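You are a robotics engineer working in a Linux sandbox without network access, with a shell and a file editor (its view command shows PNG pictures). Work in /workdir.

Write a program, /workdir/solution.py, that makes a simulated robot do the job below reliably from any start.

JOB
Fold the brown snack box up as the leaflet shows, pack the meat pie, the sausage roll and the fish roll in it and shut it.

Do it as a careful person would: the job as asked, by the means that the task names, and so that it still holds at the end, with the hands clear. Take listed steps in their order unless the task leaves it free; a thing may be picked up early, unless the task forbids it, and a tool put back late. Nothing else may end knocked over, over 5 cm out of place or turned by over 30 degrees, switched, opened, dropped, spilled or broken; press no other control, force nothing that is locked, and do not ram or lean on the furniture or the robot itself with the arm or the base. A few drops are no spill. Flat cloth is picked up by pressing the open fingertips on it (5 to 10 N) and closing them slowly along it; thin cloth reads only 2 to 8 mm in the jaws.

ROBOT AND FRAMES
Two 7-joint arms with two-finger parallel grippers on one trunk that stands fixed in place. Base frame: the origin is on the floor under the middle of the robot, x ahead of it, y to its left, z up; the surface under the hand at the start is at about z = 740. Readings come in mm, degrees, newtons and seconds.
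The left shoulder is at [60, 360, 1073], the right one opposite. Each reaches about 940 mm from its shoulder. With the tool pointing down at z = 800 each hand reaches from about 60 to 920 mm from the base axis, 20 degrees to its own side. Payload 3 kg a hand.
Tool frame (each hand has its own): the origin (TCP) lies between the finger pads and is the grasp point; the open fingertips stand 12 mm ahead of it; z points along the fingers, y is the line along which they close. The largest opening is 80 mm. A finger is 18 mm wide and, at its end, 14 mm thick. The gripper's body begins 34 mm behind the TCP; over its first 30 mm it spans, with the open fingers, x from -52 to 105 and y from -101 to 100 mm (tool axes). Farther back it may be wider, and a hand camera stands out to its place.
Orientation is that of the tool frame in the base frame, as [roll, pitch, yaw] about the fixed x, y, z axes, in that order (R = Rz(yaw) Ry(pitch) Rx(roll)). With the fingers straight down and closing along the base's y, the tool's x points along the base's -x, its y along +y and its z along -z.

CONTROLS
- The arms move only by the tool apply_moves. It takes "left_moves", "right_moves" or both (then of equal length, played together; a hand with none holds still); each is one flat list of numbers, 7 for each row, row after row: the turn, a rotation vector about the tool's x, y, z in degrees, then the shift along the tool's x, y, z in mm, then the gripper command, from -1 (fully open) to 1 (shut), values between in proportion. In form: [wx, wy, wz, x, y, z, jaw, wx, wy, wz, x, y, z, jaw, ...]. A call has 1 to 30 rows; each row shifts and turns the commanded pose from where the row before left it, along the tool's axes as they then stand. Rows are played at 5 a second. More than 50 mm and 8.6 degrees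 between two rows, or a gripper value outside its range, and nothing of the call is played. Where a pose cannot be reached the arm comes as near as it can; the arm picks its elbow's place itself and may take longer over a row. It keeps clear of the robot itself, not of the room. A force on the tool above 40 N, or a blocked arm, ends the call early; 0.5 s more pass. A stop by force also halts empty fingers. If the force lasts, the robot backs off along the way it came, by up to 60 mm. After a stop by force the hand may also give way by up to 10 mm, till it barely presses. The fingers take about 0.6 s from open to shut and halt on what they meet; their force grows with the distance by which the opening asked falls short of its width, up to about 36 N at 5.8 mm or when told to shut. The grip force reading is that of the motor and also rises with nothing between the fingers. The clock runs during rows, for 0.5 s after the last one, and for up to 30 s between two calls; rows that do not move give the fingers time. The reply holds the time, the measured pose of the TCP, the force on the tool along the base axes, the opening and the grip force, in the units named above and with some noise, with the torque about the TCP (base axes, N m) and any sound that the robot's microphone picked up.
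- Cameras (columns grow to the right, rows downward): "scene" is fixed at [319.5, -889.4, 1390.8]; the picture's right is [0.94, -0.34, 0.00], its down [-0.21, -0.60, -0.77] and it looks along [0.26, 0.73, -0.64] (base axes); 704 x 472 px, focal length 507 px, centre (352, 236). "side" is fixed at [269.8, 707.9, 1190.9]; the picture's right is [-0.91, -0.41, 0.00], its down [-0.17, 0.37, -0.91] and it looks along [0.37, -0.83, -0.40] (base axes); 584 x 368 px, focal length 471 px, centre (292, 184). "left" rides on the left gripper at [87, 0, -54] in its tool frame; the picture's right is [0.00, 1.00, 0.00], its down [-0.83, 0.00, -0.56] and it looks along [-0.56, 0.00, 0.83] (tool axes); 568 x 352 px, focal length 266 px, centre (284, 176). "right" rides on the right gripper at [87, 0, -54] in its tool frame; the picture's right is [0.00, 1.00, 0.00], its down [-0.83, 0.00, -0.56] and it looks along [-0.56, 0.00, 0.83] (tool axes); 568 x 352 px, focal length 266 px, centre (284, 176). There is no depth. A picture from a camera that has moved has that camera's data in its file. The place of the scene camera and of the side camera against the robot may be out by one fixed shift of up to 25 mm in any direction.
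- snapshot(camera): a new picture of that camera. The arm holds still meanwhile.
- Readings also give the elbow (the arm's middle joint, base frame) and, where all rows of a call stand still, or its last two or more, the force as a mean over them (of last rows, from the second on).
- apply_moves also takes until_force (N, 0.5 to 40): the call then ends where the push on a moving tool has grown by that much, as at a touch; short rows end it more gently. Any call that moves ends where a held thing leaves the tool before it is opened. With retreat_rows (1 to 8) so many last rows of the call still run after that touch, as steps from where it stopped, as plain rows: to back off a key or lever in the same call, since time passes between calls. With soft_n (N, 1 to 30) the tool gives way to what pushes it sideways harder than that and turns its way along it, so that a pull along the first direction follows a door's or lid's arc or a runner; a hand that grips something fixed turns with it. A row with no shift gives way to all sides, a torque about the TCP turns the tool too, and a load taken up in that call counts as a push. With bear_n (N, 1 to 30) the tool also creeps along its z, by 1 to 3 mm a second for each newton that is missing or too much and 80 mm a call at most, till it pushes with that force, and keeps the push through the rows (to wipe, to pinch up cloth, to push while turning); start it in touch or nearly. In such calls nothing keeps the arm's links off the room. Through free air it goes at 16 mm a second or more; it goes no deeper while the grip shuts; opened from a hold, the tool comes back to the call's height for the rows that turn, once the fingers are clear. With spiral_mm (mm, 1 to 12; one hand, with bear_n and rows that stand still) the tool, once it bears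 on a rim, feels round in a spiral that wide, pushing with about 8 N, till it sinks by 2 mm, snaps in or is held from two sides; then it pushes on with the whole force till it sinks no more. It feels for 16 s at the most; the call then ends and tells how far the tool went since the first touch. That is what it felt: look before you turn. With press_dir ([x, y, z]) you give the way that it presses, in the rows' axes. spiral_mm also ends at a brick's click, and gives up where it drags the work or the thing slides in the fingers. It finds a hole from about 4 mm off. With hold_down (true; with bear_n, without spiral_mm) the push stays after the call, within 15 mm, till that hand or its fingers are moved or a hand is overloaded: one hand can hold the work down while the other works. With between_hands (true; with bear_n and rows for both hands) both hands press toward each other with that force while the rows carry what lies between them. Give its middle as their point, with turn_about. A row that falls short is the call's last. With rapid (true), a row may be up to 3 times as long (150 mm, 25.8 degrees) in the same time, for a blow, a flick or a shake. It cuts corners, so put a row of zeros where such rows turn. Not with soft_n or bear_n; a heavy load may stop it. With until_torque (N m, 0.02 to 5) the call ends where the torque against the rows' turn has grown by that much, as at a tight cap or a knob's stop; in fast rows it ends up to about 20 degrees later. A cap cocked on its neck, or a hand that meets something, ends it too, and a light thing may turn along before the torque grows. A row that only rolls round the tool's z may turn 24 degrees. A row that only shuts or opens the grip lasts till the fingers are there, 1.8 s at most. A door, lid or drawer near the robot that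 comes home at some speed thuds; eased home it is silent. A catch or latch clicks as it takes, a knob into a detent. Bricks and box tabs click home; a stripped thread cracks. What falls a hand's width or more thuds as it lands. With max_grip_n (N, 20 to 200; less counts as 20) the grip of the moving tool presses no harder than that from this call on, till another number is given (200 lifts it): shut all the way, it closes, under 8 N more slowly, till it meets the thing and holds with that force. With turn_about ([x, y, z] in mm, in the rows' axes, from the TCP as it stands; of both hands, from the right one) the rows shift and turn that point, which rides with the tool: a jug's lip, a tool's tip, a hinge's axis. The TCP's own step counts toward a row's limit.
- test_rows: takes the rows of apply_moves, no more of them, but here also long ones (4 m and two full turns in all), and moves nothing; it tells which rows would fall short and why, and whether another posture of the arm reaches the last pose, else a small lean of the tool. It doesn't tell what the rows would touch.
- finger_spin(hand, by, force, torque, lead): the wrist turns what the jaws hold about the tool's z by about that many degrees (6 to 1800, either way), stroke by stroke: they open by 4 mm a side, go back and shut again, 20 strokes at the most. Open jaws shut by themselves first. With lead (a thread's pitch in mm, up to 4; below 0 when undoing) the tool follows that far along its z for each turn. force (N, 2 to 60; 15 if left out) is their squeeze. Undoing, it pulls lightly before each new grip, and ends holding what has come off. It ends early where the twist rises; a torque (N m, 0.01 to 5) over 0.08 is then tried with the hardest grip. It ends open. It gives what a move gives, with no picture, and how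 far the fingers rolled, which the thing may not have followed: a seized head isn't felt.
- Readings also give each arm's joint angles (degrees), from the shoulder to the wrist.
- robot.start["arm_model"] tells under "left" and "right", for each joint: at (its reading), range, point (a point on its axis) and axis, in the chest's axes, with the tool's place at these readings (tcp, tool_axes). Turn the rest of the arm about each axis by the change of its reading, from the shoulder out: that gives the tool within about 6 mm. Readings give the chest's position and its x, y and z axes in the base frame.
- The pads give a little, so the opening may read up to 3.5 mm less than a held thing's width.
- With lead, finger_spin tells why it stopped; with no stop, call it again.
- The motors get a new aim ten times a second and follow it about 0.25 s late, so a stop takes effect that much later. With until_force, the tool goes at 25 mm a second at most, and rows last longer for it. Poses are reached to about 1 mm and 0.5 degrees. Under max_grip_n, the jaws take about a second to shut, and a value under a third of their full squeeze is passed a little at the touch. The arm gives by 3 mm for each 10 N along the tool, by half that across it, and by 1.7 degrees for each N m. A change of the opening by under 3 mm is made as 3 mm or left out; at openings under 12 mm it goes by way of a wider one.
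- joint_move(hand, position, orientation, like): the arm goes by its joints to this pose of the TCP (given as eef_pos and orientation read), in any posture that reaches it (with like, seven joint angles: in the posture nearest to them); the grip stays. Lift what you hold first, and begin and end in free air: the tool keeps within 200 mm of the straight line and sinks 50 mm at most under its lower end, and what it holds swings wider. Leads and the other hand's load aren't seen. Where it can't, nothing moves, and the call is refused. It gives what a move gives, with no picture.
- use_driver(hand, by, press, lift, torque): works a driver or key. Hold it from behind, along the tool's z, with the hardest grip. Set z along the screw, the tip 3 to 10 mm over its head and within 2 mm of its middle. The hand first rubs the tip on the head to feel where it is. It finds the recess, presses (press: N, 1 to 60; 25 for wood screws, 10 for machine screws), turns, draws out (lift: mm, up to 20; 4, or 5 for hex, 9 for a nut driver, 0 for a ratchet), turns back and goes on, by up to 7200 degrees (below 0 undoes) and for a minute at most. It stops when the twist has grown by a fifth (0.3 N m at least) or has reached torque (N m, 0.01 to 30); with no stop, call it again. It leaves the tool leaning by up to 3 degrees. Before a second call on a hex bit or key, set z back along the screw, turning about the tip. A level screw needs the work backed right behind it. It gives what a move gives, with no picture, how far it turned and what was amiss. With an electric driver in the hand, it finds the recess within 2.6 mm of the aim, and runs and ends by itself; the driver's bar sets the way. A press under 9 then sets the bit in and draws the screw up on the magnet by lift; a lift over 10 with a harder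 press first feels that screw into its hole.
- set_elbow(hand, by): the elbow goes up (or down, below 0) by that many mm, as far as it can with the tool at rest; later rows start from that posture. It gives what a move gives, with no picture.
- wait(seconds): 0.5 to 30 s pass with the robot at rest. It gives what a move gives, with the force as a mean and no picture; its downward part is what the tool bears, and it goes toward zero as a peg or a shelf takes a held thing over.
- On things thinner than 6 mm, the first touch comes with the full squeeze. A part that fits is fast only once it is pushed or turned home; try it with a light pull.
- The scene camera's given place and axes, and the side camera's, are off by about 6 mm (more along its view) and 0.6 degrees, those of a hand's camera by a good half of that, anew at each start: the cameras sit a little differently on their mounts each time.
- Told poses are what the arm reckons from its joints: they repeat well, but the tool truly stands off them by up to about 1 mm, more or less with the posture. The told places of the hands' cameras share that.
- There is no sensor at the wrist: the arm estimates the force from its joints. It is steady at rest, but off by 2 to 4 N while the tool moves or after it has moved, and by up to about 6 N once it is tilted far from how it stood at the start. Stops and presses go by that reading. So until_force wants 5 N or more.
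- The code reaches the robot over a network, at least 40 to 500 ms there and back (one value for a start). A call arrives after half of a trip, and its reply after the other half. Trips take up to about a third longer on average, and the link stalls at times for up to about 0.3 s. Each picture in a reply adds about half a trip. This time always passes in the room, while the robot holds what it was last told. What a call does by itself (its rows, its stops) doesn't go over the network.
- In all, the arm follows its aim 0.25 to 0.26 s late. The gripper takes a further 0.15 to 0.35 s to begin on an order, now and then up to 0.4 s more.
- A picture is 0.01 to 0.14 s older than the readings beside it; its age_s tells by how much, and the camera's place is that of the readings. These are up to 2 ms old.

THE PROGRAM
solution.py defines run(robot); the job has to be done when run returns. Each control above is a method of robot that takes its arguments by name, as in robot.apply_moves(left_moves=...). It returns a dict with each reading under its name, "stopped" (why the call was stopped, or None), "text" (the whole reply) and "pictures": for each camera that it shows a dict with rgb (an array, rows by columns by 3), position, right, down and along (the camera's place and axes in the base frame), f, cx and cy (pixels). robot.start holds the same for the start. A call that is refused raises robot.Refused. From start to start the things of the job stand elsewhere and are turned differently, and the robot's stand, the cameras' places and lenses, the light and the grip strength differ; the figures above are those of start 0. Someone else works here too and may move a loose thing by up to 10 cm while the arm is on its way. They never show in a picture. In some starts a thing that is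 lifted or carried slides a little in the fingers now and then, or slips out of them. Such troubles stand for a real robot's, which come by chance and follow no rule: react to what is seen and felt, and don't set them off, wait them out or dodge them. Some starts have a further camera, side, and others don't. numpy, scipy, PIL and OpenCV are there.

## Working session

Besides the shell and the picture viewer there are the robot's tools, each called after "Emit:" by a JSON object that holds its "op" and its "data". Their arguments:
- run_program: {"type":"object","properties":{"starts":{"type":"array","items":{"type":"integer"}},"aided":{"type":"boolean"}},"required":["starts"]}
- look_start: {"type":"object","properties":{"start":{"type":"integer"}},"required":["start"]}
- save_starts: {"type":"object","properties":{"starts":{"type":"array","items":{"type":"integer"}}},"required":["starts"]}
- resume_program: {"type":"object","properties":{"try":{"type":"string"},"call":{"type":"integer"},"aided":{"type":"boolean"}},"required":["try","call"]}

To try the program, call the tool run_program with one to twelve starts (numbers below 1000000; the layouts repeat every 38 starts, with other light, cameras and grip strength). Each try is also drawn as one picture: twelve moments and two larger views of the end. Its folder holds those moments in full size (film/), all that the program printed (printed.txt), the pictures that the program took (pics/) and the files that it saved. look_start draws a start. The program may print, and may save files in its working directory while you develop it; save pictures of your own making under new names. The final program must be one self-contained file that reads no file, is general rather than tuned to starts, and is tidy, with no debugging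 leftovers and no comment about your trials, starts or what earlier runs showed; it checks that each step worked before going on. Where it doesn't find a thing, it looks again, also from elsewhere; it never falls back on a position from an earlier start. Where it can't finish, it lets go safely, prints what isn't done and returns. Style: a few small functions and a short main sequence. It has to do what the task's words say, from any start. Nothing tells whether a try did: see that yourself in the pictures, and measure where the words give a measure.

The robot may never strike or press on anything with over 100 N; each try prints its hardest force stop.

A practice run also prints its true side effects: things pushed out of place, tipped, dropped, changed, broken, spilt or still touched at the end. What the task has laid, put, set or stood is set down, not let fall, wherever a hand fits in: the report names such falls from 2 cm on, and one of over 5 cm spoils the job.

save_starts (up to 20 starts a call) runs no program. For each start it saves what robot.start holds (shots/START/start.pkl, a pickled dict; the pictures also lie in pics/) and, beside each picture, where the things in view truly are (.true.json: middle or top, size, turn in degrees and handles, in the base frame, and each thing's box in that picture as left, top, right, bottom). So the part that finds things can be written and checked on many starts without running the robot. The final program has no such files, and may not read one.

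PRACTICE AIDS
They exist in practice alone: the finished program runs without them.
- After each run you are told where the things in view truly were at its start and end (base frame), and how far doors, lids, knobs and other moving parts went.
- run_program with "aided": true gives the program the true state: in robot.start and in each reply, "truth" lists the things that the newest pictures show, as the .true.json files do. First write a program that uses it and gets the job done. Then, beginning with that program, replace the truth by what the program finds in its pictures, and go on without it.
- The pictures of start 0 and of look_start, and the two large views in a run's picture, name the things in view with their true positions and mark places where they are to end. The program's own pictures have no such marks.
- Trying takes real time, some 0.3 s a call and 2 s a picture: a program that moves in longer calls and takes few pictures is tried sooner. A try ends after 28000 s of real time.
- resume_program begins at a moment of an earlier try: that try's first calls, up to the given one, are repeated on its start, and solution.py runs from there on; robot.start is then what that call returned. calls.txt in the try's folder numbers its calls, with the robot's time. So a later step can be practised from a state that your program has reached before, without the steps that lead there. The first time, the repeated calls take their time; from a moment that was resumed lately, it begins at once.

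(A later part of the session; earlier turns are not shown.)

```bash
cd /workdir; ls; ls src dev | head -100; wc -l src/*.py; cat mk.py
```

```text
dev
mk.py
pics
runs
shots
solution.py
src
start0
dev:
e1.py
e10.py
e11.py
e12.py
e13.py
e14.py
e15.py
e16.py
e17.py
e18.py
e19.py
e2.py
e20.py
e21.py
e22.py
e23.py
e24.py
e25.py
e26.py
e27.py
e28.py
e29.py
e3.py
e30.py
e31.py
e32.py
e4.py
e5.py
e6.py
e7.py
e8.py
e9.py
ed.py
edge.py
edge2.py
edges.txt
grips.py
handprof.py
kin.py
l002.png
l004.png
l007.png
l009.png
l011.png
l014.png
l016.png
l018.png
l021.png
lay.py
lg.py
lg.sh
lib0.py
lib1.py
lib2.py
m_a.png
m_b.png
m_c.png
mock.py
mont.py
o014.png
o016.png
o018.png
o021.png
off.py
ortho.py
src_bak_102
src_bak_110
summ.py
t.png
t1.py
t2.png
t9.sh
tr.py
tr2.py
tv1.py
tv2.py
wid.py
x1.py
x10.py
x11.py
x2.py
x3.py
x4.py
x5.py
x6.py
x7.py
x8.py
x9.py

src:
a_head.py
b_vision.py
c_pastry.py
d_motion.py
e_steps.py
f_pack.py
g_main.py
z_debug.py
   63 src/a_head.py
  168 src/b_vision.py
   23 src/c_pastry.py
  210 src/d_motion.py
  342 src/e_steps.py
  262 src/f_pack.py
   70 src/g_main.py
   93 src/z_debug.py
 1231 total
import sys,glob,pickle,numpy as np
# usage: mk.py [final] [last=STEP] [tries=N] [verbose=1] [resume=RUNDIR:STEP]
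opt=dict(a.split('=',1) if '=' in a else (a,1) for a in sys.argv[1:])
src=''.join(open(f).read() for f in sorted(glob.glob('/workdir/src/[a-y]*.py')))
if 'final' not in opt:
    res='None'
    if 'resume' in opt:
        ds,st=opt['resume'].split(':'); res='['
        for d in ds.split(','):
            d=glob.glob(f'/workdir/runs/{d}*')[0]
            S=[s for s in pickle.load(open(d+'/log.pkl','rb'))[1] if st in s[0]][0]
            res+=f"({S[0]!r},{S[1]},np.array({S[2].tolist()}),{float(S[3])},{{h:np.array(m) for h,m in {({h:m.tolist() for h,m in S[4].items()})}.items()}},np.array({S[5].tolist()})),"
            calls=[l.split() for l in open(d+'/calls.txt') if l[0].isdigit()]
            k=max(i for i,c in enumerate(calls) if float(c[1])<=S[1]+0.06 and c[3]!='snapshot')
            print('try',d.split('/')[-1],'call',calls[k][0])
        res+=']'
    last=[l.split("'")[1] for l in src.split('\n') if l.startswith("    ('") and opt.get('last','@') in l]
    src+=open('/workdir/src/z_debug.py').read()+f"\nLAST={last[0] if last else None!r}; MAXTRIES={opt.get('tries',3)}; VERBOSE={opt.get('verbose',0)}; RESUME={res}\n"
    if 'extra' in opt: src+=open(opt['extra']).read()
open('/workdir/solution.py','w').write(src); compile(src,'solution.py','exec'); print(len(src.split('\n')),'lines')
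```

```bash
cd /workdir; cat src/f_pack.py
```

```text
# ---------------------------------------------------------------- pastries

# The rim is the height of the outline seen from above. The gaps are the openings to grip with, the gentlest first.
Pastry = namedtuple('Pastry', 'width slenderness rim slot gaps')
PASTRIES = {'meat pie': Pastry(57, 2.0, 8.5, (-37, 19, -90), (54, 53, 52, 52, 51, 51, 50)),
            'sausage roll': Pastry(38, 2.9, 19, (46, 19, -90), (37, 37, 36, 36, 35, 35, 35, 35, 34)),
            'fish roll': Pastry(30, 3.9, 17, (9, -60, 0), (29, 29, 29, 28, 28, 28, 28, 27))}


def footprint(place, length=115, width=55):
    return placed(np.mgrid[-0.5:0.5:11j, -0.5:0.5:9j].reshape(2, -1).T * (length, width), place)


def offset(place, other):
    """How far the other place is off: along, across and turned."""
    return np.abs([*placed(other[:2] - place[:2], (0, 0, -place[2])), (other[2] - place[2] + 90) % 180 - 90])


def grasp_at(place, gap):
    """The grasp in a pastry's frame. Far from the shoulder the hand has to lean back to get there."""
    x, y = SHOULDER['left'] - place[:2]
    lean = np.degrees(np.arcsin(np.clip((np.hypot(x, y) - 790) / 219, 0, 0.4)))
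    return level(pose(0, 0, 0, 0, *lean * unit(np.degrees(np.arctan2(y, x)) - place[2] + 90), gap), 2.5)


def vantage_views(cell):
    for x, y in ((0, 250), (60, 450), (0, 0), (200, 250)):
        cell.rise(130)
        cell.go(BASE, [pose(cell.edge + x, y, 380, 0, gap=80)] * 2)
        yield cell.view('left')


def unlikeness(blob, kind):
    return abs(blob.slenderness - PASTRIES[kind].slenderness)


def sight(cell, place):
    """The kind and place of the pastry nearest to where one is expected."""
    view = cell.view('left')
    seen = [blob for blob in blobs(view, cell.box) if np.linalg.norm(blob.place[:2] - place[:2]) < 130]
    if not seen:
        return None, place
    blob = min(seen, key=lambda blob: np.linalg.norm(blob.place[:2] - place[:2]))
    kind = min(PASTRIES, key=partial(unlikeness, blob))
    middle = view.ground(view.project(np.r_[blob.place[:2], 12]), PASTRIES[kind].rim)
    return kind, np.r_[middle, place[2] + (blob.place[2] - place[2] + 90) % 180 - 90]


def close_in(cell, place, kinds):
    """Come down over a pastry of one of these kinds, aiming anew till it is seen right under the open jaws."""
    for _ in range(4):
        cell.go(place, [moved(level(grasp_at(place, 80), 30), back=120)] * 2)
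        kind, found = sight(cell, place)
        if (offset(place, found) > (30, 30, 20)).any():
            place = found
            continue
        if kind not in kinds:
            break
        grasp = grasp_at(found, PASTRIES[kind].width + 18)
        cell.go(found, [level(grasp, 100), level(grasp, 62)])
        cell.go(found, [level(grasp, 42)] * 2, until_force=6)
        check, place = sight(cell, found)
        if check and (offset(found, place) < (12, 5, 8)).all():
            return kind, found
        cell.rise(130)
    return None, place


def covered(points, pastries):
    return any((np.abs(placed(points - place[:2], (0, 0, -place[2]))) < (58, width / 2)).all(1).any()
               for place, width, _ in pastries)


def make_room(cell, pastry, seen):
    """Push a pastry along its length if a neighbour lies where the fingers have to go. Returns its place."""
    (place, width, _), others = pastry, [other for other in seen if other is not pastry]
    ends = [end for end in (1, -1) if not covered(footprint(place, 230, 26) + 25 * end * unit(place[2]), others)]
    if not ends or not covered(footprint(place, 22, width + 44), others):
        return place
    end = min(ends, key=lambda end: np.linalg.norm(placed((80 * end, 0), place) - (cell.edge + 150, 330)))
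    finger = moved(grasp_at(place, 12), x=-80 * end, z=2)
    cell.go(place, [moved(finger, z=130), moved(finger, z=40)])
    if lower(cell, place, finger):
        cell.go(place, [moved(finger, x=94 * end)], until_force=8)
    cell.rise(130)
    return np.r_[placed((80 * end, 0), place), place[2]]


def lower(cell, frame, p):
    """Go down to a pose, or to a touch just short of it. Returns False where something is in the way."""
    for _ in range(3):
        if cell.go(frame, [p, p], until_force=6):
            return True
        cell.go(BASE, [moved(cell.aim[0], z=1.5)])
        if cell.aim[0, 2] < p[2] + 8:
            return True
    return False


def pastry_end(cell):
    """How far the pastry between the jaws reaches up the hand camera's picture. That stays while it is held."""
    view = cell.view('left')
    x, y = int(view.picture['cx']), int(view.picture['cy'])
    return view.warm[y - 115:y + 60, x - 20:x + 20].mean(1).sum()


def take(cell, kind, place):
    """Close the jaws, which stand open over the pastry, and lift it a little. Where it stays behind, grip closer."""
    width, *_, gaps = PASTRIES[kind]
    if not lower(cell, place, grasp_at(place, width + 18)):
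        raise Failed(f'something is in the way beside the {kind}')
    for _ in range(6):
        gap = gaps[min(cell.slips[kind], len(gaps) - 1)]
        grasp = np.r_[0, 0, cell.aim[0, 2], grasp_at(place, gap)[3:]]
        cell.go(place, [grasp])
        grasp[6] = np.clip(cell.reading['left_opening'], gap - 1.5, gap)
        end, cell.loaded = pastry_end(cell), True
        cell.go(place, [moved(grasp, z=z) for z in (3, 8, 13, *[18] * 12)])
        if abs(pastry_end(cell) - end) < 3:
            return grasp
        cell.slips[kind] += 1
        cell.go(place, [moved(grasp, z=z) for z in (13, 8, 5, 3, 1, 0)] + [moved(grasp, gap=width + 18)] * 4)
        cell.loaded = False
    raise Failed(f'the {kind} does not stay in the fingers')


def carry(cell, grasp, place, goal, height):
    frames = np.linspace(place, goal, int(max(np.abs(goal - place) / (18, 18, 5))) + 2)
    cell.go(BASE, [in_base(moved(grasp, z=height), frame) for frame in frames], step=20)


def transfer(cell, kind, place, goal, height, floor):
    """Carry a pastry at this height and set it down on a floor of that height, or else take it back."""
    grasp = take(cell, kind, place)
    carry(cell, grasp, place, goal, height)
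    if not lower(cell, goal, moved(grasp, z=floor + 2)):
        carry(cell, grasp, goal, place, height)
        raise Failed(f'something lies where the {kind} has to go')
    loose, cell.loaded = moved(cell.aim[0], gap=PASTRIES[kind].width + 7), False
    cell.go(BASE, [loose, loose, level(loose, 80)], step=20)


def work_zone(cell):
    """The part of the table that the card and the hands go over while the box is folded."""
    far = max(500, cell.edge + 105) + 210
    card = np.vstack(outlines(cell.box))[:, :2]
    corners = [(300, -600), (far, -600), (far, 150), (300, 150), placed((125, 195), cell.box[:3])]
    return cv2.convexHull(np.vstack([card, corners]).astype(np.float32))


def in_the_way(place, zone, margin):
    near = max(cv2.pointPolygonTest(zone, point.tolist(), True) for point in footprint(place)) > -margin
    return near or np.linalg.norm(place[:2] - SHOULDER['left']) > 800 - margin


def parking_spot(view, place, width, zone):
    spots = np.insert(np.mgrid[400:880:12, 0:660:12].reshape(2, -1).T, 2, -90, axis=1)
    for margin in (40, 0):
        for spot in spots[np.linalg.norm(spots[:, :2] - place[:2], axis=1).argsort()]:
            ground = np.insert(footprint(spot, 135 + margin, width + 54 + margin), 2, 0, axis=1)
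            if sample(view.green, view.project(ground)).min() > 0.5 and not in_the_way(spot, zone, 38):
                return spot.astype(float)
    raise Failed('there is no free spot on the table')


def clear_table(cell):
    """Set aside the pastries that lie where the card has to go, or too far off to be packed with the hand upright."""
    zone = work_zone(cell)
    for _ in range(7):
        for view in vantage_views(cell):
            seen = blobs(view, cell.box)
            if len(seen) >= len(PASTRIES):
                break
        blocking = [pastry for pastry in seen if in_the_way(pastry.place, zone, 18)]
        if not blocking:
            return
        pastry = max(blocking, key=lambda pastry: pastry.place[1])
        kind, place = close_in(cell, make_room(cell, pastry, seen), PASTRIES)
        if kind:
            transfer(cell, kind, place, parking_spot(view, place, PASTRIES[kind].width, zone), 33, 0)
    raise Failed('a pastry is still in the way')


def slot_of(cell, kind):
    x, y, angle = PASTRIES[kind].slot
    return np.r_[placed((x, y), cell.box[:3]), cell.box[2] + angle]


def fetch(cell, kind):
    packed = [slot_of(cell, other) for other in list(PASTRIES)[:list(PASTRIES).index(kind)]]
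    for view in vantage_views(cell):
        seen = blobs(view, cell.box)
        loose = [blob for blob in seen if all((offset(slot, blob.place) > (30, 20, 20)).any() for slot in packed)]
        for pastry in sorted(loose, key=partial(unlikeness, kind=kind)):
            found, place = close_in(cell, make_room(cell, pastry, seen), [kind])
            if found:
                return place
    raise Failed(f'the {kind} is not to be seen')


def pack(cell, kind):
    shift(cell, max(500, cell.edge + 105), -25)
    cell.move(right=[pose(20, -420, 250, 90, gap=80)])
    slot = slot_of(cell, kind)
    transfer(cell, kind, fetch(cell, kind), slot, 68, 2 * HALF)
    cell.go(slot, [pose(0, 0, 150, 0, gap=80)] * 2)
    seen, place = sight(cell, slot)
    if seen != kind or (offset(slot, place) > (12, 8, 12)).any():
        raise Failed(f'the {kind} does not lie in its place')


# ---------------------------------------------------------------- shutting

def lid_point(angle, s, off=0.):
    """(y, z) of the lid's outer face, s from its crease, with the back wall upright."""
    return (-96.4, 54.35) + s * unit(90 - angle) + (HALF + off) * unit(180 - angle)


def on_lid_back(angle, off=0):
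    s = np.interp(angle, (0, 42, 60), (165, 90, 55))
    return Section(0, 0, 90, 90).at(*lid_point(angle, s, off), -np.interp(angle, (0, 30), (38, 28)), -9)


def on_flap(lid, flap, s=25, off=0):
    point = lid_point(lid, 183, -HALF) + s * unit(90 - lid - flap) + (HALF + off) * unit(180 - lid - flap)
    return Section(0, 0, 90, -90).at(*point, 22)


def astride_lid(angle, out=0, up=0, gap=60):
    """Open jaws over the box's back edge: one finger steadies the back wall and the other one bears on the lid."""
    rest = 90 - angle
    lean = rest + np.degrees(np.arcsin((unit(rest) @ (12.35, 0.9) + HALF) / gap))
    return FRONT.at(-97 - out, 42 + up, -lean, gap / 2, gap)


def swing_lid_over(cell):
    lid = Section(0, -96.6, -90, 90, 236)
    way = [lid.on(angle, np.interp(angle, (25, 70), (55, 35)), 18) for angle in np.linspace(17, 90, 22)]
    grip = pose(91.5, 55, 38, -90, rx=-38)
    take_wall(cell, 'left', grip, 24,
              right=[pose(0, -420, 230, 90, rx=20), moved(way[0], y=-70, z=60), moved(way[0], y=-50), way[0]])
    cell.move([moved(grip, z=-z) for z in (1, 2, 3)])
    cell.move(right=way + [on_lid_back(angle) for angle in np.linspace(0, 42, 15)])
    clear = moved(grip, back=35, gap=24)
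    cell.move([grip, *leave_wall(grip, 24)[:2], clear, moved(clear, y=90, z=20, gap=0), pose(0, 160, 140, -90, rx=-22)])
    cell.move(right=[on_lid_back(angle) for angle in (*np.linspace(42, 60, 9), *[60] * 5)])


def shut_lid(cell):
    """Swing the lid over, steer its flap in behind the front wall, and press it home."""
    swing_lid_over(cell)
    cell.move([on_flap(60, 58, off=off) for off in (25, 8, 2)] + [on_flap(60, 66), on_flap(60, 75)])
    cell.move(right=[moved(on_lid_back(60), y=-20, z=25), astride_lid(57, 25, 45), astride_lid(57, 12, 8),
                     astride_lid(58, 4), astride_lid(60), astride_lid(60)])
    course = ((61, 83, 25), (62, 90, 27), (64, 96, 29), (66, 102, 30), (68, 104, 30), (70, 105, 30), (72, 105, 30),
              (74, 105, 30), (76, 105, 30), (78, 103, 26), (80, 100, 21), (82, 97, 15))
    cell.move([on_flap(*key) for key in course], [astride_lid(key[0]) for key in course], step=4)
    cell.move([on_flap(82, 97, 15, off) for off in (2, 4, 8, 16)] + [pose(0, 160, 90, -90, rx=-22)])
    cell.move(right=[astride_lid(angle) for angle in (*range(83, 93), *[92] * 15, 90, 86)]
              + [astride_lid(82, 3), astride_lid(80, 15, 10), astride_lid(80, 40, 100)])
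```

```bash
cd /workdir; cat src/d_motion.py src/g_main.py
```

```text
# ---------------------------------------------------------------- moving

DOWN = np.diag([-1., 1, -1])
BASE = np.zeros(3)
ELBOW_OUT = 28  # the third joint's angle that keeps the forearms clear of each other


def pose(x, y, z, yaw, rx=0., ry=0., gap=0.):
    """The middle of the fingertips, the hand's turn about the vertical, its lean about x and y, and its opening."""
    return np.array([x, y, z, yaw, rx, ry, gap], float)


def axes_of(p):
    return turn(p[4], p[5]) @ turn(z=p[3]) @ DOWN


def tcp_of(p):
    return p[:3] + TABLE - 12 * axes_of(p)[:, 2]


def in_base(p, frame):
    return np.r_[placed(p[:2], frame), p[2], p[3] + frame[2], placed(p[4:6], (0, 0, frame[2])), p[6]]


def moved(p, x=0, y=0, z=0, back=0, gap=None):
    return np.r_[p[:3] + (x, y, z) - back * axes_of(p)[:, 2], p[3:6], p[6] if gap is None else gap]


def level(p, z):
    """The pose with the lowest corner of its fingertips at the height z."""
    return moved(p, z=z - p[2] + np.abs(axes_of(p)[2, :2]) @ (9, 14 + p[6] / 2))


def tipped(p, pivot, tilt, share=1.):
    """The pose swung about a level axis; the hand's own lean follows by this share."""
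    return np.r_[pivot + turn(*tilt) @ (p[:3] - pivot), p[3], p[4:6] + share * np.asarray(tilt), p[6]]


def row(start, end):
    axes = axes_of(start)
    spin = Rotation.from_matrix(axes.T @ axes_of(end)).as_rotvec(degrees=True)
    return [*spin, *axes.T @ (tcp_of(end) - tcp_of(start)), np.clip(1 - end[6] / 40, -1, 1)]


class Arms:
    """Plays ways made of poses. `aim` holds both hands' commanded poses, in the base frame."""

    def __init__(self, robot):
        self.robot, self.reading, self.clicks = robot, robot.start, 0
        self.aim = np.array([pose(0, 0, 0, 0, gap=80)] * 2)
        self.aim = self.measured()

    def measured(self):
        poses = self.aim.copy()
        for hand, p in zip(HANDS, poses):
            axes = Rotation.from_euler('xyz', self.reading[hand + '_orientation'], degrees=True).as_matrix()
            p[:3] = self.reading[hand + '_eef_pos'] + 12 * axes[:, 2] - TABLE
            x, y, z = axes[:, 2]
            p[4:6] = np.degrees(np.arctan2(np.hypot(x, y), -z)) * np.array([y, -x]) / (np.hypot(x, y) + 1e-9)
            x, y, _ = turn(p[4], p[5]).T @ -axes[:, 0]
            p[3] += (np.degrees(np.arctan2(y, x)) - p[3] + 180) % 360 - 180
        return poses

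    def split(self, goals, step):
        """Cut the way from the aim through the goals into rows."""
        path, last = [], self.aim
        for goal in goals:
            change = goal - last
            need = max(np.linalg.norm(change[:, :3], axis=1).max() / step,
                       np.linalg.norm(change[:, 3:6], axis=1).max() / 8, 1)
            rows = np.linspace(last, goal, int(np.ceil(need - 1e-6)) + 1)[1:]
            rows[:, :, 6] = goal[:, 6]
            path += list(rows)
            last = goal
        return path

    def play(self, path, **guard):
        poses = np.array([self.aim] + path)
        moves = {hand + '_moves': [float(v) for a, b in zip(poses[:-1, k], poses[1:, k]) for v in row(a, b)]
                 for k, hand in enumerate(HANDS)}
        self.reading, self.aim = self.robot.apply_moves(**moves, **guard), path[-1]
        self.clicks += self.reading['text'].count('click')
        stop = self.reading['stopped'] or re.search('hand out of reach.*', self.reading['text'])
        if stop:
            self.aim = self.measured()
        return stop and (stop if isinstance(stop, str) else stop.group())

    def go(self, frame, left=(), right=(), step=40, **guard):
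        """Move both hands together through their poses. Returns False where the guard ended the move at a touch."""
        ways = [[in_base(p, frame) for p in way] or [aim] for way, aim in zip((left, right), self.aim)]
        goals = [np.array([way[min(k, len(way) - 1)] for way in ways]) for k in range(max(map(len, ways)))]
        path, restarts = self.split(goals, step), 0
        # Jaws that settle on something report a lost hold, and a hand that only holds the card down may feel a jolt.
        passing = ['held thing'] + [f'({hand} hand): the force' for hand, way in zip(HANDS, (left, right)) if not way]
        while path:
            stop = self.play(path[:30], **guard)
            if not stop:
                path = path[30:]
            elif any(reason in stop for reason in passing) and restarts < 6:
                path = self.split(path[int(re.search(r'row (\d+)', stop).group(1)) - 1:], step)
                restarts += 1 if 'held thing' in stop else 3
            elif guard and 'reach' not in stop:
                return False
            else:
                raise Failed(stop)
        return True

    def swing(self, hand, frame, p, posture=None):
        """Go by the joints, to come out in this posture, or else in the usual one with the elbow a little outward."""
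        k, p = HANDS.index(hand), in_base(p, frame)
        if posture is None:
            x, y = p[:2] - SHOULDER[hand]
            side = 2 * k - 1
            bearing, stoop = np.degrees(np.arctan2(side * y, x)), 0.16 * (np.hypot(x, y) - 480)
            posture = bearing - ELBOW_OUT, stoop, ELBOW_OUT, 135 - stoop, -stoop / 2, 50, bearing - side * p[3]
        orientation = Rotation.from_matrix(axes_of(p)).as_euler('xyz', degrees=True)
        self.reading = self.robot.joint_move(hand=hand, position=tcp_of(p).tolist(), orientation=orientation.tolist(),
                                             like=[float(v) for v in posture])
        self.aim[k, :6] = p[:6]
        self.aim = self.measured()

    def rise(self, z):
        self.go(BASE, *([moved(p, z=max(z - p[2], 0))] for p in self.aim))


class Section:
    """An upright plane across a crease: u runs from (x, y) along `way`, and the hand leans that way."""

    def __init__(self, x, y, way, yaw, length=0., offset=9):
        self.origin, self.way, self.yaw, self.length, self.offset = np.array([x, y]), way, yaw, length, offset

    def at(self, u, z, lean, offset=None, gap=0):
        """The pose whose fingertips have their middle `offset` further out than the point (u, z)."""
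        du, dz = unit(-lean) * (self.offset if offset is None else offset)
        return pose(*self.origin + (u + du) * unit(self.way), z + dz, self.yaw, *lean * unit(self.way + 90), gap)

    def on(self, angle, lean=25, bite=10):
        """The side of the fingers against the panel folded to `angle`, their tips `bite` in from its edge."""
        edge = self.length * unit(angle) + HALF * unit(angle - 90) + (0, HALF)
        return self.at(*edge - bite * unit(max(angle, 90 - lean)), lean)


# ---------------------------------------------------------------- keeping track of the box

HOME = {'left': pose(-100, 150, 220, -90, gap=80), 'right': pose(20, -280, 250, 90, gap=80)}
OVERVIEW = pose(410, 230, 380, 0, gap=80), pose(410, -230, 380, 0, gap=80)


def stretch(hand, p):
    """The distance from the shoulder to the wrist."""
    return np.linalg.norm(p[:3] - 219 * axes_of(p)[:, 2] - (*SHOULDER[hand], 333))


def within_reach(hand, p, reach=740):
    out = p[:2] - SHOULDER[hand]
    return moved(p, *out * min(reach / np.linalg.norm(out) - 1, 0))


class Cell(Arms):
    """The arms and what their cameras have found out: the table's edge, and the box's place and creases."""

    def __init__(self, robot):
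        super().__init__(robot)
        self.mounts = {hand: np.zeros(6) for hand in HANDS}
        self.box = np.zeros(3 + len(CREASES))
        self.edge, self.loaded, self.slips = None, False, Counter()

    def move(self, left=(), right=(), **options):
        return self.go(self.box[:3], left, right, **options)

    def angle(self, crease):
        return self.box[3 + CREASES.index(crease)]

    def view(self, hand):
        return View(hand, self.robot.snapshot(camera=hand)['pictures'][hand], self.mounts[hand])

    def views_from(self, left, right):
        self.rise(130)
        self.go(BASE, [within_reach('left', left)] * 2, [within_reach('right', right)] * 2)
        for hand, p in zip(HANDS, self.aim):
            if abs(self.reading[hand + '_joint angles'][2] - ELBOW_OUT) > 10:
                self.swing(hand, BASE, p)
        return [self.view(hand) for hand in HANDS]

    def fit(self, views, expected):
        """Follow the box from its last state; the creases in `expected` may have come to any angle."""
        state = self.box.copy()
        slack = np.r_[30, 30, 10, np.where(np.abs(state[3:]) > 4, 2, 0.5)]
        places = {3 + CREASES.index(crease): angle for crease, angle in expected.items()}
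        state[list(places)], slack[list(places)] = list(places.values()), 5
        state = settle(views, state)
        for k, angle in places.items():
            trials = [np.r_[state[:k], angle + off, state[k + 1:]] for off in np.arange(-angle - 20, 110 - angle, 4)]
            state = max([state] + trials, key=lambda trial: overlap(views, trial) - 6 * abs(trial[k] - angle))
        return fit_edges(views, settle(views, state), slack)

    def look(self, expected=None):
        """Find the box anew, from above its two ends or else from higher up."""
        expected = expected or {}
        views = self.views_from(*(in_base(HOME[hand], self.box[:3]) for hand in HANDS))
        state, support = self.fit(views, expected)
        if support < 70:
            views += self.views_from(*OVERVIEW)
            self.box = search(views, state)
            state, support = self.fit(views, expected)
        if support < 70:
            raise Failed('the box is not to be seen')
        self.box = state


# ---------------------------------------------------------------- the job

def ears(side, angle):
    return {f'{side} {end} ear': angle for end in ('front', 'back')}


STEPS = [  # what is done, how, and the angles at which the creases should rest after it
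    ('find the card', survey, None),
    ('clear the table', clear_table, None),
    ('lay the card along the edge', bring_to_edge, None),
    ('fold up the near side', fold_near_side, {'near side': 89, **ears('near', -32)}),
    ('loosen the crease of the inner wall', crease_inner_wall, {'inner wall': 16}),
    ('fold up the far side', fold_far_side, {'far side': 88, **ears('far', -26)}),
    ('turn in the front ears', turn_front_ears, {'near front ear': 80, 'far front ear': 80}),
    ('turn in the back ears', turn_back_ears, {'near back ear': 80, 'far back ear': 80}),
    ('fold the inner wall', fold_inner_wall, {'inner wall': 84}),
    ('raise the front wall', raise_front_wall, {'front wall': 49, 'inner wall': 82}),
    ('roll the inner wall over', roll_inner_wall, {'front wall': 90, 'inner wall': 180, 'near side': 90, 'far side': 90,
                                                   'near front ear': 90, 'far front ear': 90}),
    ('tuck in the back ears', tuck_back_ears, {'near back ear': 96, 'far back ear': 96}),
    ('raise the back wall', raise_back_wall, {'back wall': 26}),
    ('fold the near wing', fold_near_wing, {'back wall': 24, 'near wing': 95}),
    ('fold the far wing', fold_far_wing, {'back wall': 24, 'far wing': 95}),
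    ('fold the flap', fold_flap, {'back wall': 24, 'flap': 58}),
    ('pack the meat pie', partial(pack, kind='meat pie'), None),
    ('pack the sausage roll', partial(pack, kind='sausage roll'), None),
    ('pack the fish roll', partial(pack, kind='fish roll'), {}),
    ('shut the lid', shut_lid, {'back wall': 90, 'lid': 90, 'flap': 90})]


def attempt(cell, name, action, expected):
    """Do a step and check it; where it went wrong, let go, look at how things stand and try again."""
    for _ in range(3):
        try:
            action(cell)
            if expected is not None:
                cell.look(expected)
            wrong = [crease for crease, angle in (expected or {}).items()
                     if angle > 0 and abs(cell.angle(crease) - angle) > min(14, angle / 2)]
            if not wrong:
                return True
            print(f'Could not {name}: the {wrong[0]} stands at {cell.angle(wrong[0]):.0f} degrees.')
        except (Failed, cell.robot.Refused) as trouble:
            print(f'Could not {name}: {trouble}.')
            recover(cell)
    return False


def recover(cell):
    """Set down a pastry that is still held, open both hands, draw them back and look at the box."""
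    with contextlib.suppress(Failed, cell.robot.Refused):
        if cell.loaded:
            cell.loaded = False
            cell.go(BASE, [level(cell.aim[0], 4)], until_force=6)
        loose = [moved(p, gap=min(max(p[6] + 12, 24), 80)) for p in cell.aim]
        cell.go(BASE, *([p, p, moved(p, back=40)] for p in loose))
    with contextlib.suppress(Failed, cell.robot.Refused):
        if cell.edge:
            cell.look()


def run(robot):
    cell = Cell(robot)
    for k, step in enumerate(STEPS):
        if not attempt(cell, *step):
            print('Not done:', ', '.join(name for name, *_ in STEPS[k:]) + '.')
            return
    print('The box is folded, packed and shut.')
```

```bash
cd /workdir; cat dev/x11.py; cat dev/x5.py; cat dev/grips.py; cat src/z_debug.py
```

```text
def exp(cell):
    R = cell.robot
    def fmt(r, t0): return f"{r['clock']-t0:.1f}:{r['left_opening']}/{r['left_finger_force']:.1f}"+'!'*bool(r.get('stopped'))
    def go(*qs, m=0):
        t0 = cell.reading['clock']; r = cell.reading = R.apply_moves(left_moves=[v for k, q in enumerate(qs) for v in (0, 0, 0, 0, 0, m*(-1)**(k+1), 1-q/40)]); return fmt(r, t0)
    def wait():
        t0 = cell.reading['clock']; r = cell.reading = R.wait(seconds=0.5); return fmt(r, t0)[4:]
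    O = lambda: cell.reading['left_opening']
    for kind, target in {'meat pie': 54, 'sausage roll': 35.9, 'fish roll': 27.9}.items():
        found = None
        for _ in range(3):
            for view in vantage_views(cell):
                seen = blobs(view, cell.box)
                if len(seen) >= 3: break
            found, place = close_in(cell, min(seen, key=partial(unlikeness, kind=kind)).place, [kind])
            if found: break
        w = PASTRIES[kind].width
        lower(cell, place, grasp_at(place, w+18))
        for k in range(10):
            o = [go(target+6), go(O()-2.1)]
            o.append(go(O()-2.2, O()-1.25, O()-1.25, O()-1.25, m=1))
            o += [wait(), wait()]
            dlog('T', kind[:4], *o); go(w+10)
        go(w+18); cell.aim = cell.measured(); cell.aim[0, 6] = w+18; cell.rise(130)
    raise SystemExit
STEPS[1] = ('clear the table', exp, None)
def exp(cell):
    for rnd in range(2):
        for kind in PASTRIES:
            try:
                for view in vantage_views(cell):
                    seen = blobs(view, cell.box)
                    if len(seen) >= 3: break
                for pastry in sorted(seen, key=partial(unlikeness, kind=kind)):
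                    found, place = close_in(cell, make_room(cell, pastry, seen), [kind])
                    if found: break
                else: raise Failed('not found '+kind)
                grasp = take(cell, kind, place)
                goal = place+(-90, -60, 25)
                carry(cell, grasp, place, goal, 33); cell.go(goal, [moved(grasp, z=33)]*15); carry(cell, grasp, goal, place, 33); dlog('    END'); pastry_end(cell)
                if not lower(cell, place, moved(grasp, z=2)): raise Failed('blocked')
                loose, cell.loaded = moved(cell.aim[0], gap=PASTRIES[kind].width + 7), False
                cell.go(BASE, [loose, loose, level(loose, 80)], step=20)
            except Failed as e:
                dlog('  FAILED', e); recover(cell)
    raise SystemExit
STEPS[1] = ('clear the table', exp, None)
import glob,re,sys
for d in sorted(sum((glob.glob(f'/workdir/runs/{p}*') for p in sys.argv[1:]),[])):
    o=[];fl='';step='';end=False
    for l in open(d+'/log.txt'):
        if l[0]=='[': step=l
        if not ('pack' in step or 'clear' in step): continue
        t=l.split()
        if 'held thing' in l: fl+='!'
        if 'FAILED' in l: o.append('FAILED')
        if l.startswith('    END'): end=True
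        if l.startswith('    shut'): o.append(f"{fl}{t[1]}>{t[2]}"); fl=''
        if l.startswith('    hold'):
            if end: o[-1]+=f"[{float(t[5]):.0f}]{fl} |"; end=False
            else: o[-1]+=f"{fl}({t[2] if abs(float(t[2])-float(o[-1].split('>')[1]))>0.6 else ''}{'X' if abs(float(t[5]))>=3 else ''}{float(t[5]):+.0f})"
            fl=''
    print(d.split('/')[-1].replace('start',''),*o,fl)


# ================= DEBUG
import pickle, time
np.set_printoptions(precision=1, suppress=True, linewidth=170)
TN = {'near side': 'right side', 'far side': 'left side', 'front wall': 'front wall', 'back wall': 'back wall', 'lid': 'lid', 'flap': 'lid flap',
      'near wing': 'right lid wing', 'far wing': 'left lid wing', 'near front ear': 'right front ear', 'far front ear': 'left front ear',
      'near back ear': 'right back ear', 'far back ear': 'left back ear'}
LOG = []; TRUTH = {}; LOGF = open('log.txt', 'w')
def dlog(*a): print(*a, file=LOGF, flush=True)
def trueframe(T):
    if 'brown snack box' not in T: return None
    A = [(0, 0)]; B = [T['brown snack box']['centre'][:2]]
    for k, v in {'back wall': (0, -96.5), 'front wall': (0, 96.5), 'right side': (-91.5, 0), 'left side': (91.5, 0)}.items():
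        if k in T: A.append(v); B.append(T[k]['pivot'][:2])
    A = np.array(A, float); B = np.array(B, float); a = A-A.mean(0); b = B-B.mean(0)
    th = np.degrees(np.arctan2((a[:, 0]*b[:, 1]-a[:, 1]*b[:, 0]).sum(), (a*b).sum())) if len(A) > 1 else T['brown snack box']['yaw'] % 360-180
    return np.r_[B.mean(0)-turn(z=th)[:2, :2] @ A.mean(0), th]
def _view(self, hand):
    r = self.robot.snapshot(camera=hand); T = {t['name'].replace('brown snack box ', ''): t for t in r.get('truth') or []}
    TRUTH.update(T); LOG.append(dict(hand=hand, picture=r['pictures'][hand], truth=T, box=self.box.copy(), mount=self.mounts[hand].copy(), clock=self.reading['clock'], step=STEP[0], aim=self.aim.copy()))
    return View(hand, r['pictures'][hand], self.mounts[hand])
Cell.view = _view
def report(cell, tag):
    tf = trueframe(TRUTH); o = []
    for c in CREASES:
        t = TRUTH.get(TN.get(c), {}).get('now')
        if c == 'inner wall' and 'wall top' in TRUTH and c in TRUTH: t = TRUTH['wall top']['now']+TRUTH[c]['now']
        if abs(cell.angle(c)) > 2 or abs(t or 0) > 2: o.append(''.join(w[0] for w in c.split())+('l' if c in ('flap', 'front wall') else '')+f'={cell.angle(c):.0f}/'+(f'{t:.0f}' if t is not None else '?'))
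    dlog(f"  [{cell.reading['clock']:.0f}] {tag} {cell.box[:3]} err {cell.box[:3]-tf if tf is not None else None} n={SUP[0]}", *o, 'q3', *(int(cell.reading[h+'_joint angles'][2]) for h in HANDS))
SUP = [0]; STEP = ['']; _fe = fit_edges
def fit_edges(*a):
    r = _fe(*a); SUP[0] = r[1]; return r
_look = Cell.look
def look(self, expected=None):
    TRUTH.clear(); _look(self, expected); report(self, 'look')
Cell.look = look
_play = Arms.play; NC = [0]
def play(self, path, **guard):
    s = _play(self, path, **guard); r = self.reading
    extra = [l for l in r['text'].split('\n') if not l.startswith(('clock', 'left_', 'right_', 'chest', 'stops so')) and 'joints allow' not in l]
    e = (self.measured()-path[-1])[:, :3]; I = lambda v: ','.join(str(int(round(x))) for x in v); B = self.box[:3]
    loc = lambda p: in_base(moved(p, *-B[:2]), (0, 0, -B[2]))
    if extra or np.abs(e).max() > 7.5 or VERBOSE: dlog(f"    [{r['clock']:.1f}]", *(f"{h[0].upper()} {I(loc(path[-1][k]))} e {I(e[k])} F {I(r[h+'_force'])} {r[h+'_opening']}/{r[h+'_finger_force']:.0f} q {I(np.array(r[h+'_joint angles'])[[0,2,4,6]])} |" for k, h in enumerate(HANDS)), *extra)
    return s
Arms.play = play
_sight = sight
def sight(cell, place):
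    TRUTH.clear(); k, p = _sight(cell, place); t = TRUTH.get(k)
    dlog(f"  [{cell.reading['clock']:.0f}] sight z={cell.aim[0,2]:.0f} {k} {p} off {offset(place, p)}", t and f"err {placed(p[:2]-t['centre'][:2], (0,0,-cell.aim[0,3]))} {(p[2]-t['yaw']+90)%180-90:.0f}")
    return k, p
_bj = pastry_end; BJ = []
def pastry_end(cell):
    TRUTH.clear(); r = _bj(cell); LOG[-1]['bj'] = True
    t = min((t for k, t in TRUTH.items() if k in PASTRIES), key=lambda t: np.linalg.norm(t['centre'][:2]-cell.aim[0, :2]), default=None)
    if cell.aim[0, 2] > 12: dlog(f"    hold {cell.aim[0,6]:.1f}", cell.reading['left_opening'], cell.reading['left_finger_force'], f"moved {r-BJ[-1]:.1f} of {BJ[-1]:.0f}", t and (t['name'], round(t['centre'][2]-LASTZ[0], 1)))
    else:
        dlog(f"    shut {cell.aim[0,6]:.0f}", cell.reading['left_opening'], cell.reading['left_finger_force'])
        if t: LASTZ[0] = t['centre'][2]
    BJ.append(r); return r
LASTZ = [0]
_attempt = attempt
def attempt(cell, name, action, expected):
    STEP[0] = name; dlog(f"[{cell.reading['clock']:.0f}] {name}")
    def once(c):
        TRIES[0] += 1
        if TRIES[0] > MAXTRIES: raise SystemExit
        try: action(c)
        except (Failed, c.robot.Refused) as e: dlog('  FAILED', e); raise
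    TRIES = [0]
    ok = _attempt(cell, name, once, expected)
    if action is survey: report(cell, 'survey'); dlog('  edge', cell.edge, cell.mounts)
    STATES.append((name, cell.reading['clock'], cell.box.copy(), cell.edge, {h: m.copy() for h, m in cell.mounts.items()}, cell.aim.copy()))
    if name == LAST: raise SystemExit
    return ok
def probe(cell, tag, cams=('scene', 'left')):
    T = {}
    for c in cams:
        r = cell.robot.snapshot(camera=c); T.update({t['name'].replace('brown snack box ', ''): t for t in r.get('truth') or []})
    tf = trueframe(T); r = cell.reading; e = (cell.measured()-cell.aim)[:, :3]
    dlog(f"  [{r['clock']:.0f}] {tag} d={tf-cell.box[:3] if tf is not None else None} z={T.get('brown snack box', {}).get('centre', [0,0,0])[2]}", *(f"{''.join(w[0] for w in k.split())}={t['now']:.0f}" for k, t in T.items() if abs(t.get('now', 0)) > 2),
         'eL', e[0], 'eR', e[1], 'FL', np.array(r['left_force']), 'FR', np.array(r['right_force']), r['left_opening'], 'clicks', cell.clicks)
STATES = []; _run = run
def run(robot):
    try:
        if RESUME:
            cell = Cell(robot); name, _, cell.box, cell.edge, cell.mounts, cell.aim = min(RESUME, key=lambda r: abs(r[1]-robot.start['clock']))
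            names = [s[0] for s in STEPS]
            for step in STEPS[names.index(name)+1:]:
                if not attempt(cell, *step): break
        else: _run(robot)
    except SystemExit: pass
    finally: pickle.dump((LOG, STATES), open('log.pkl', 'wb'))
```

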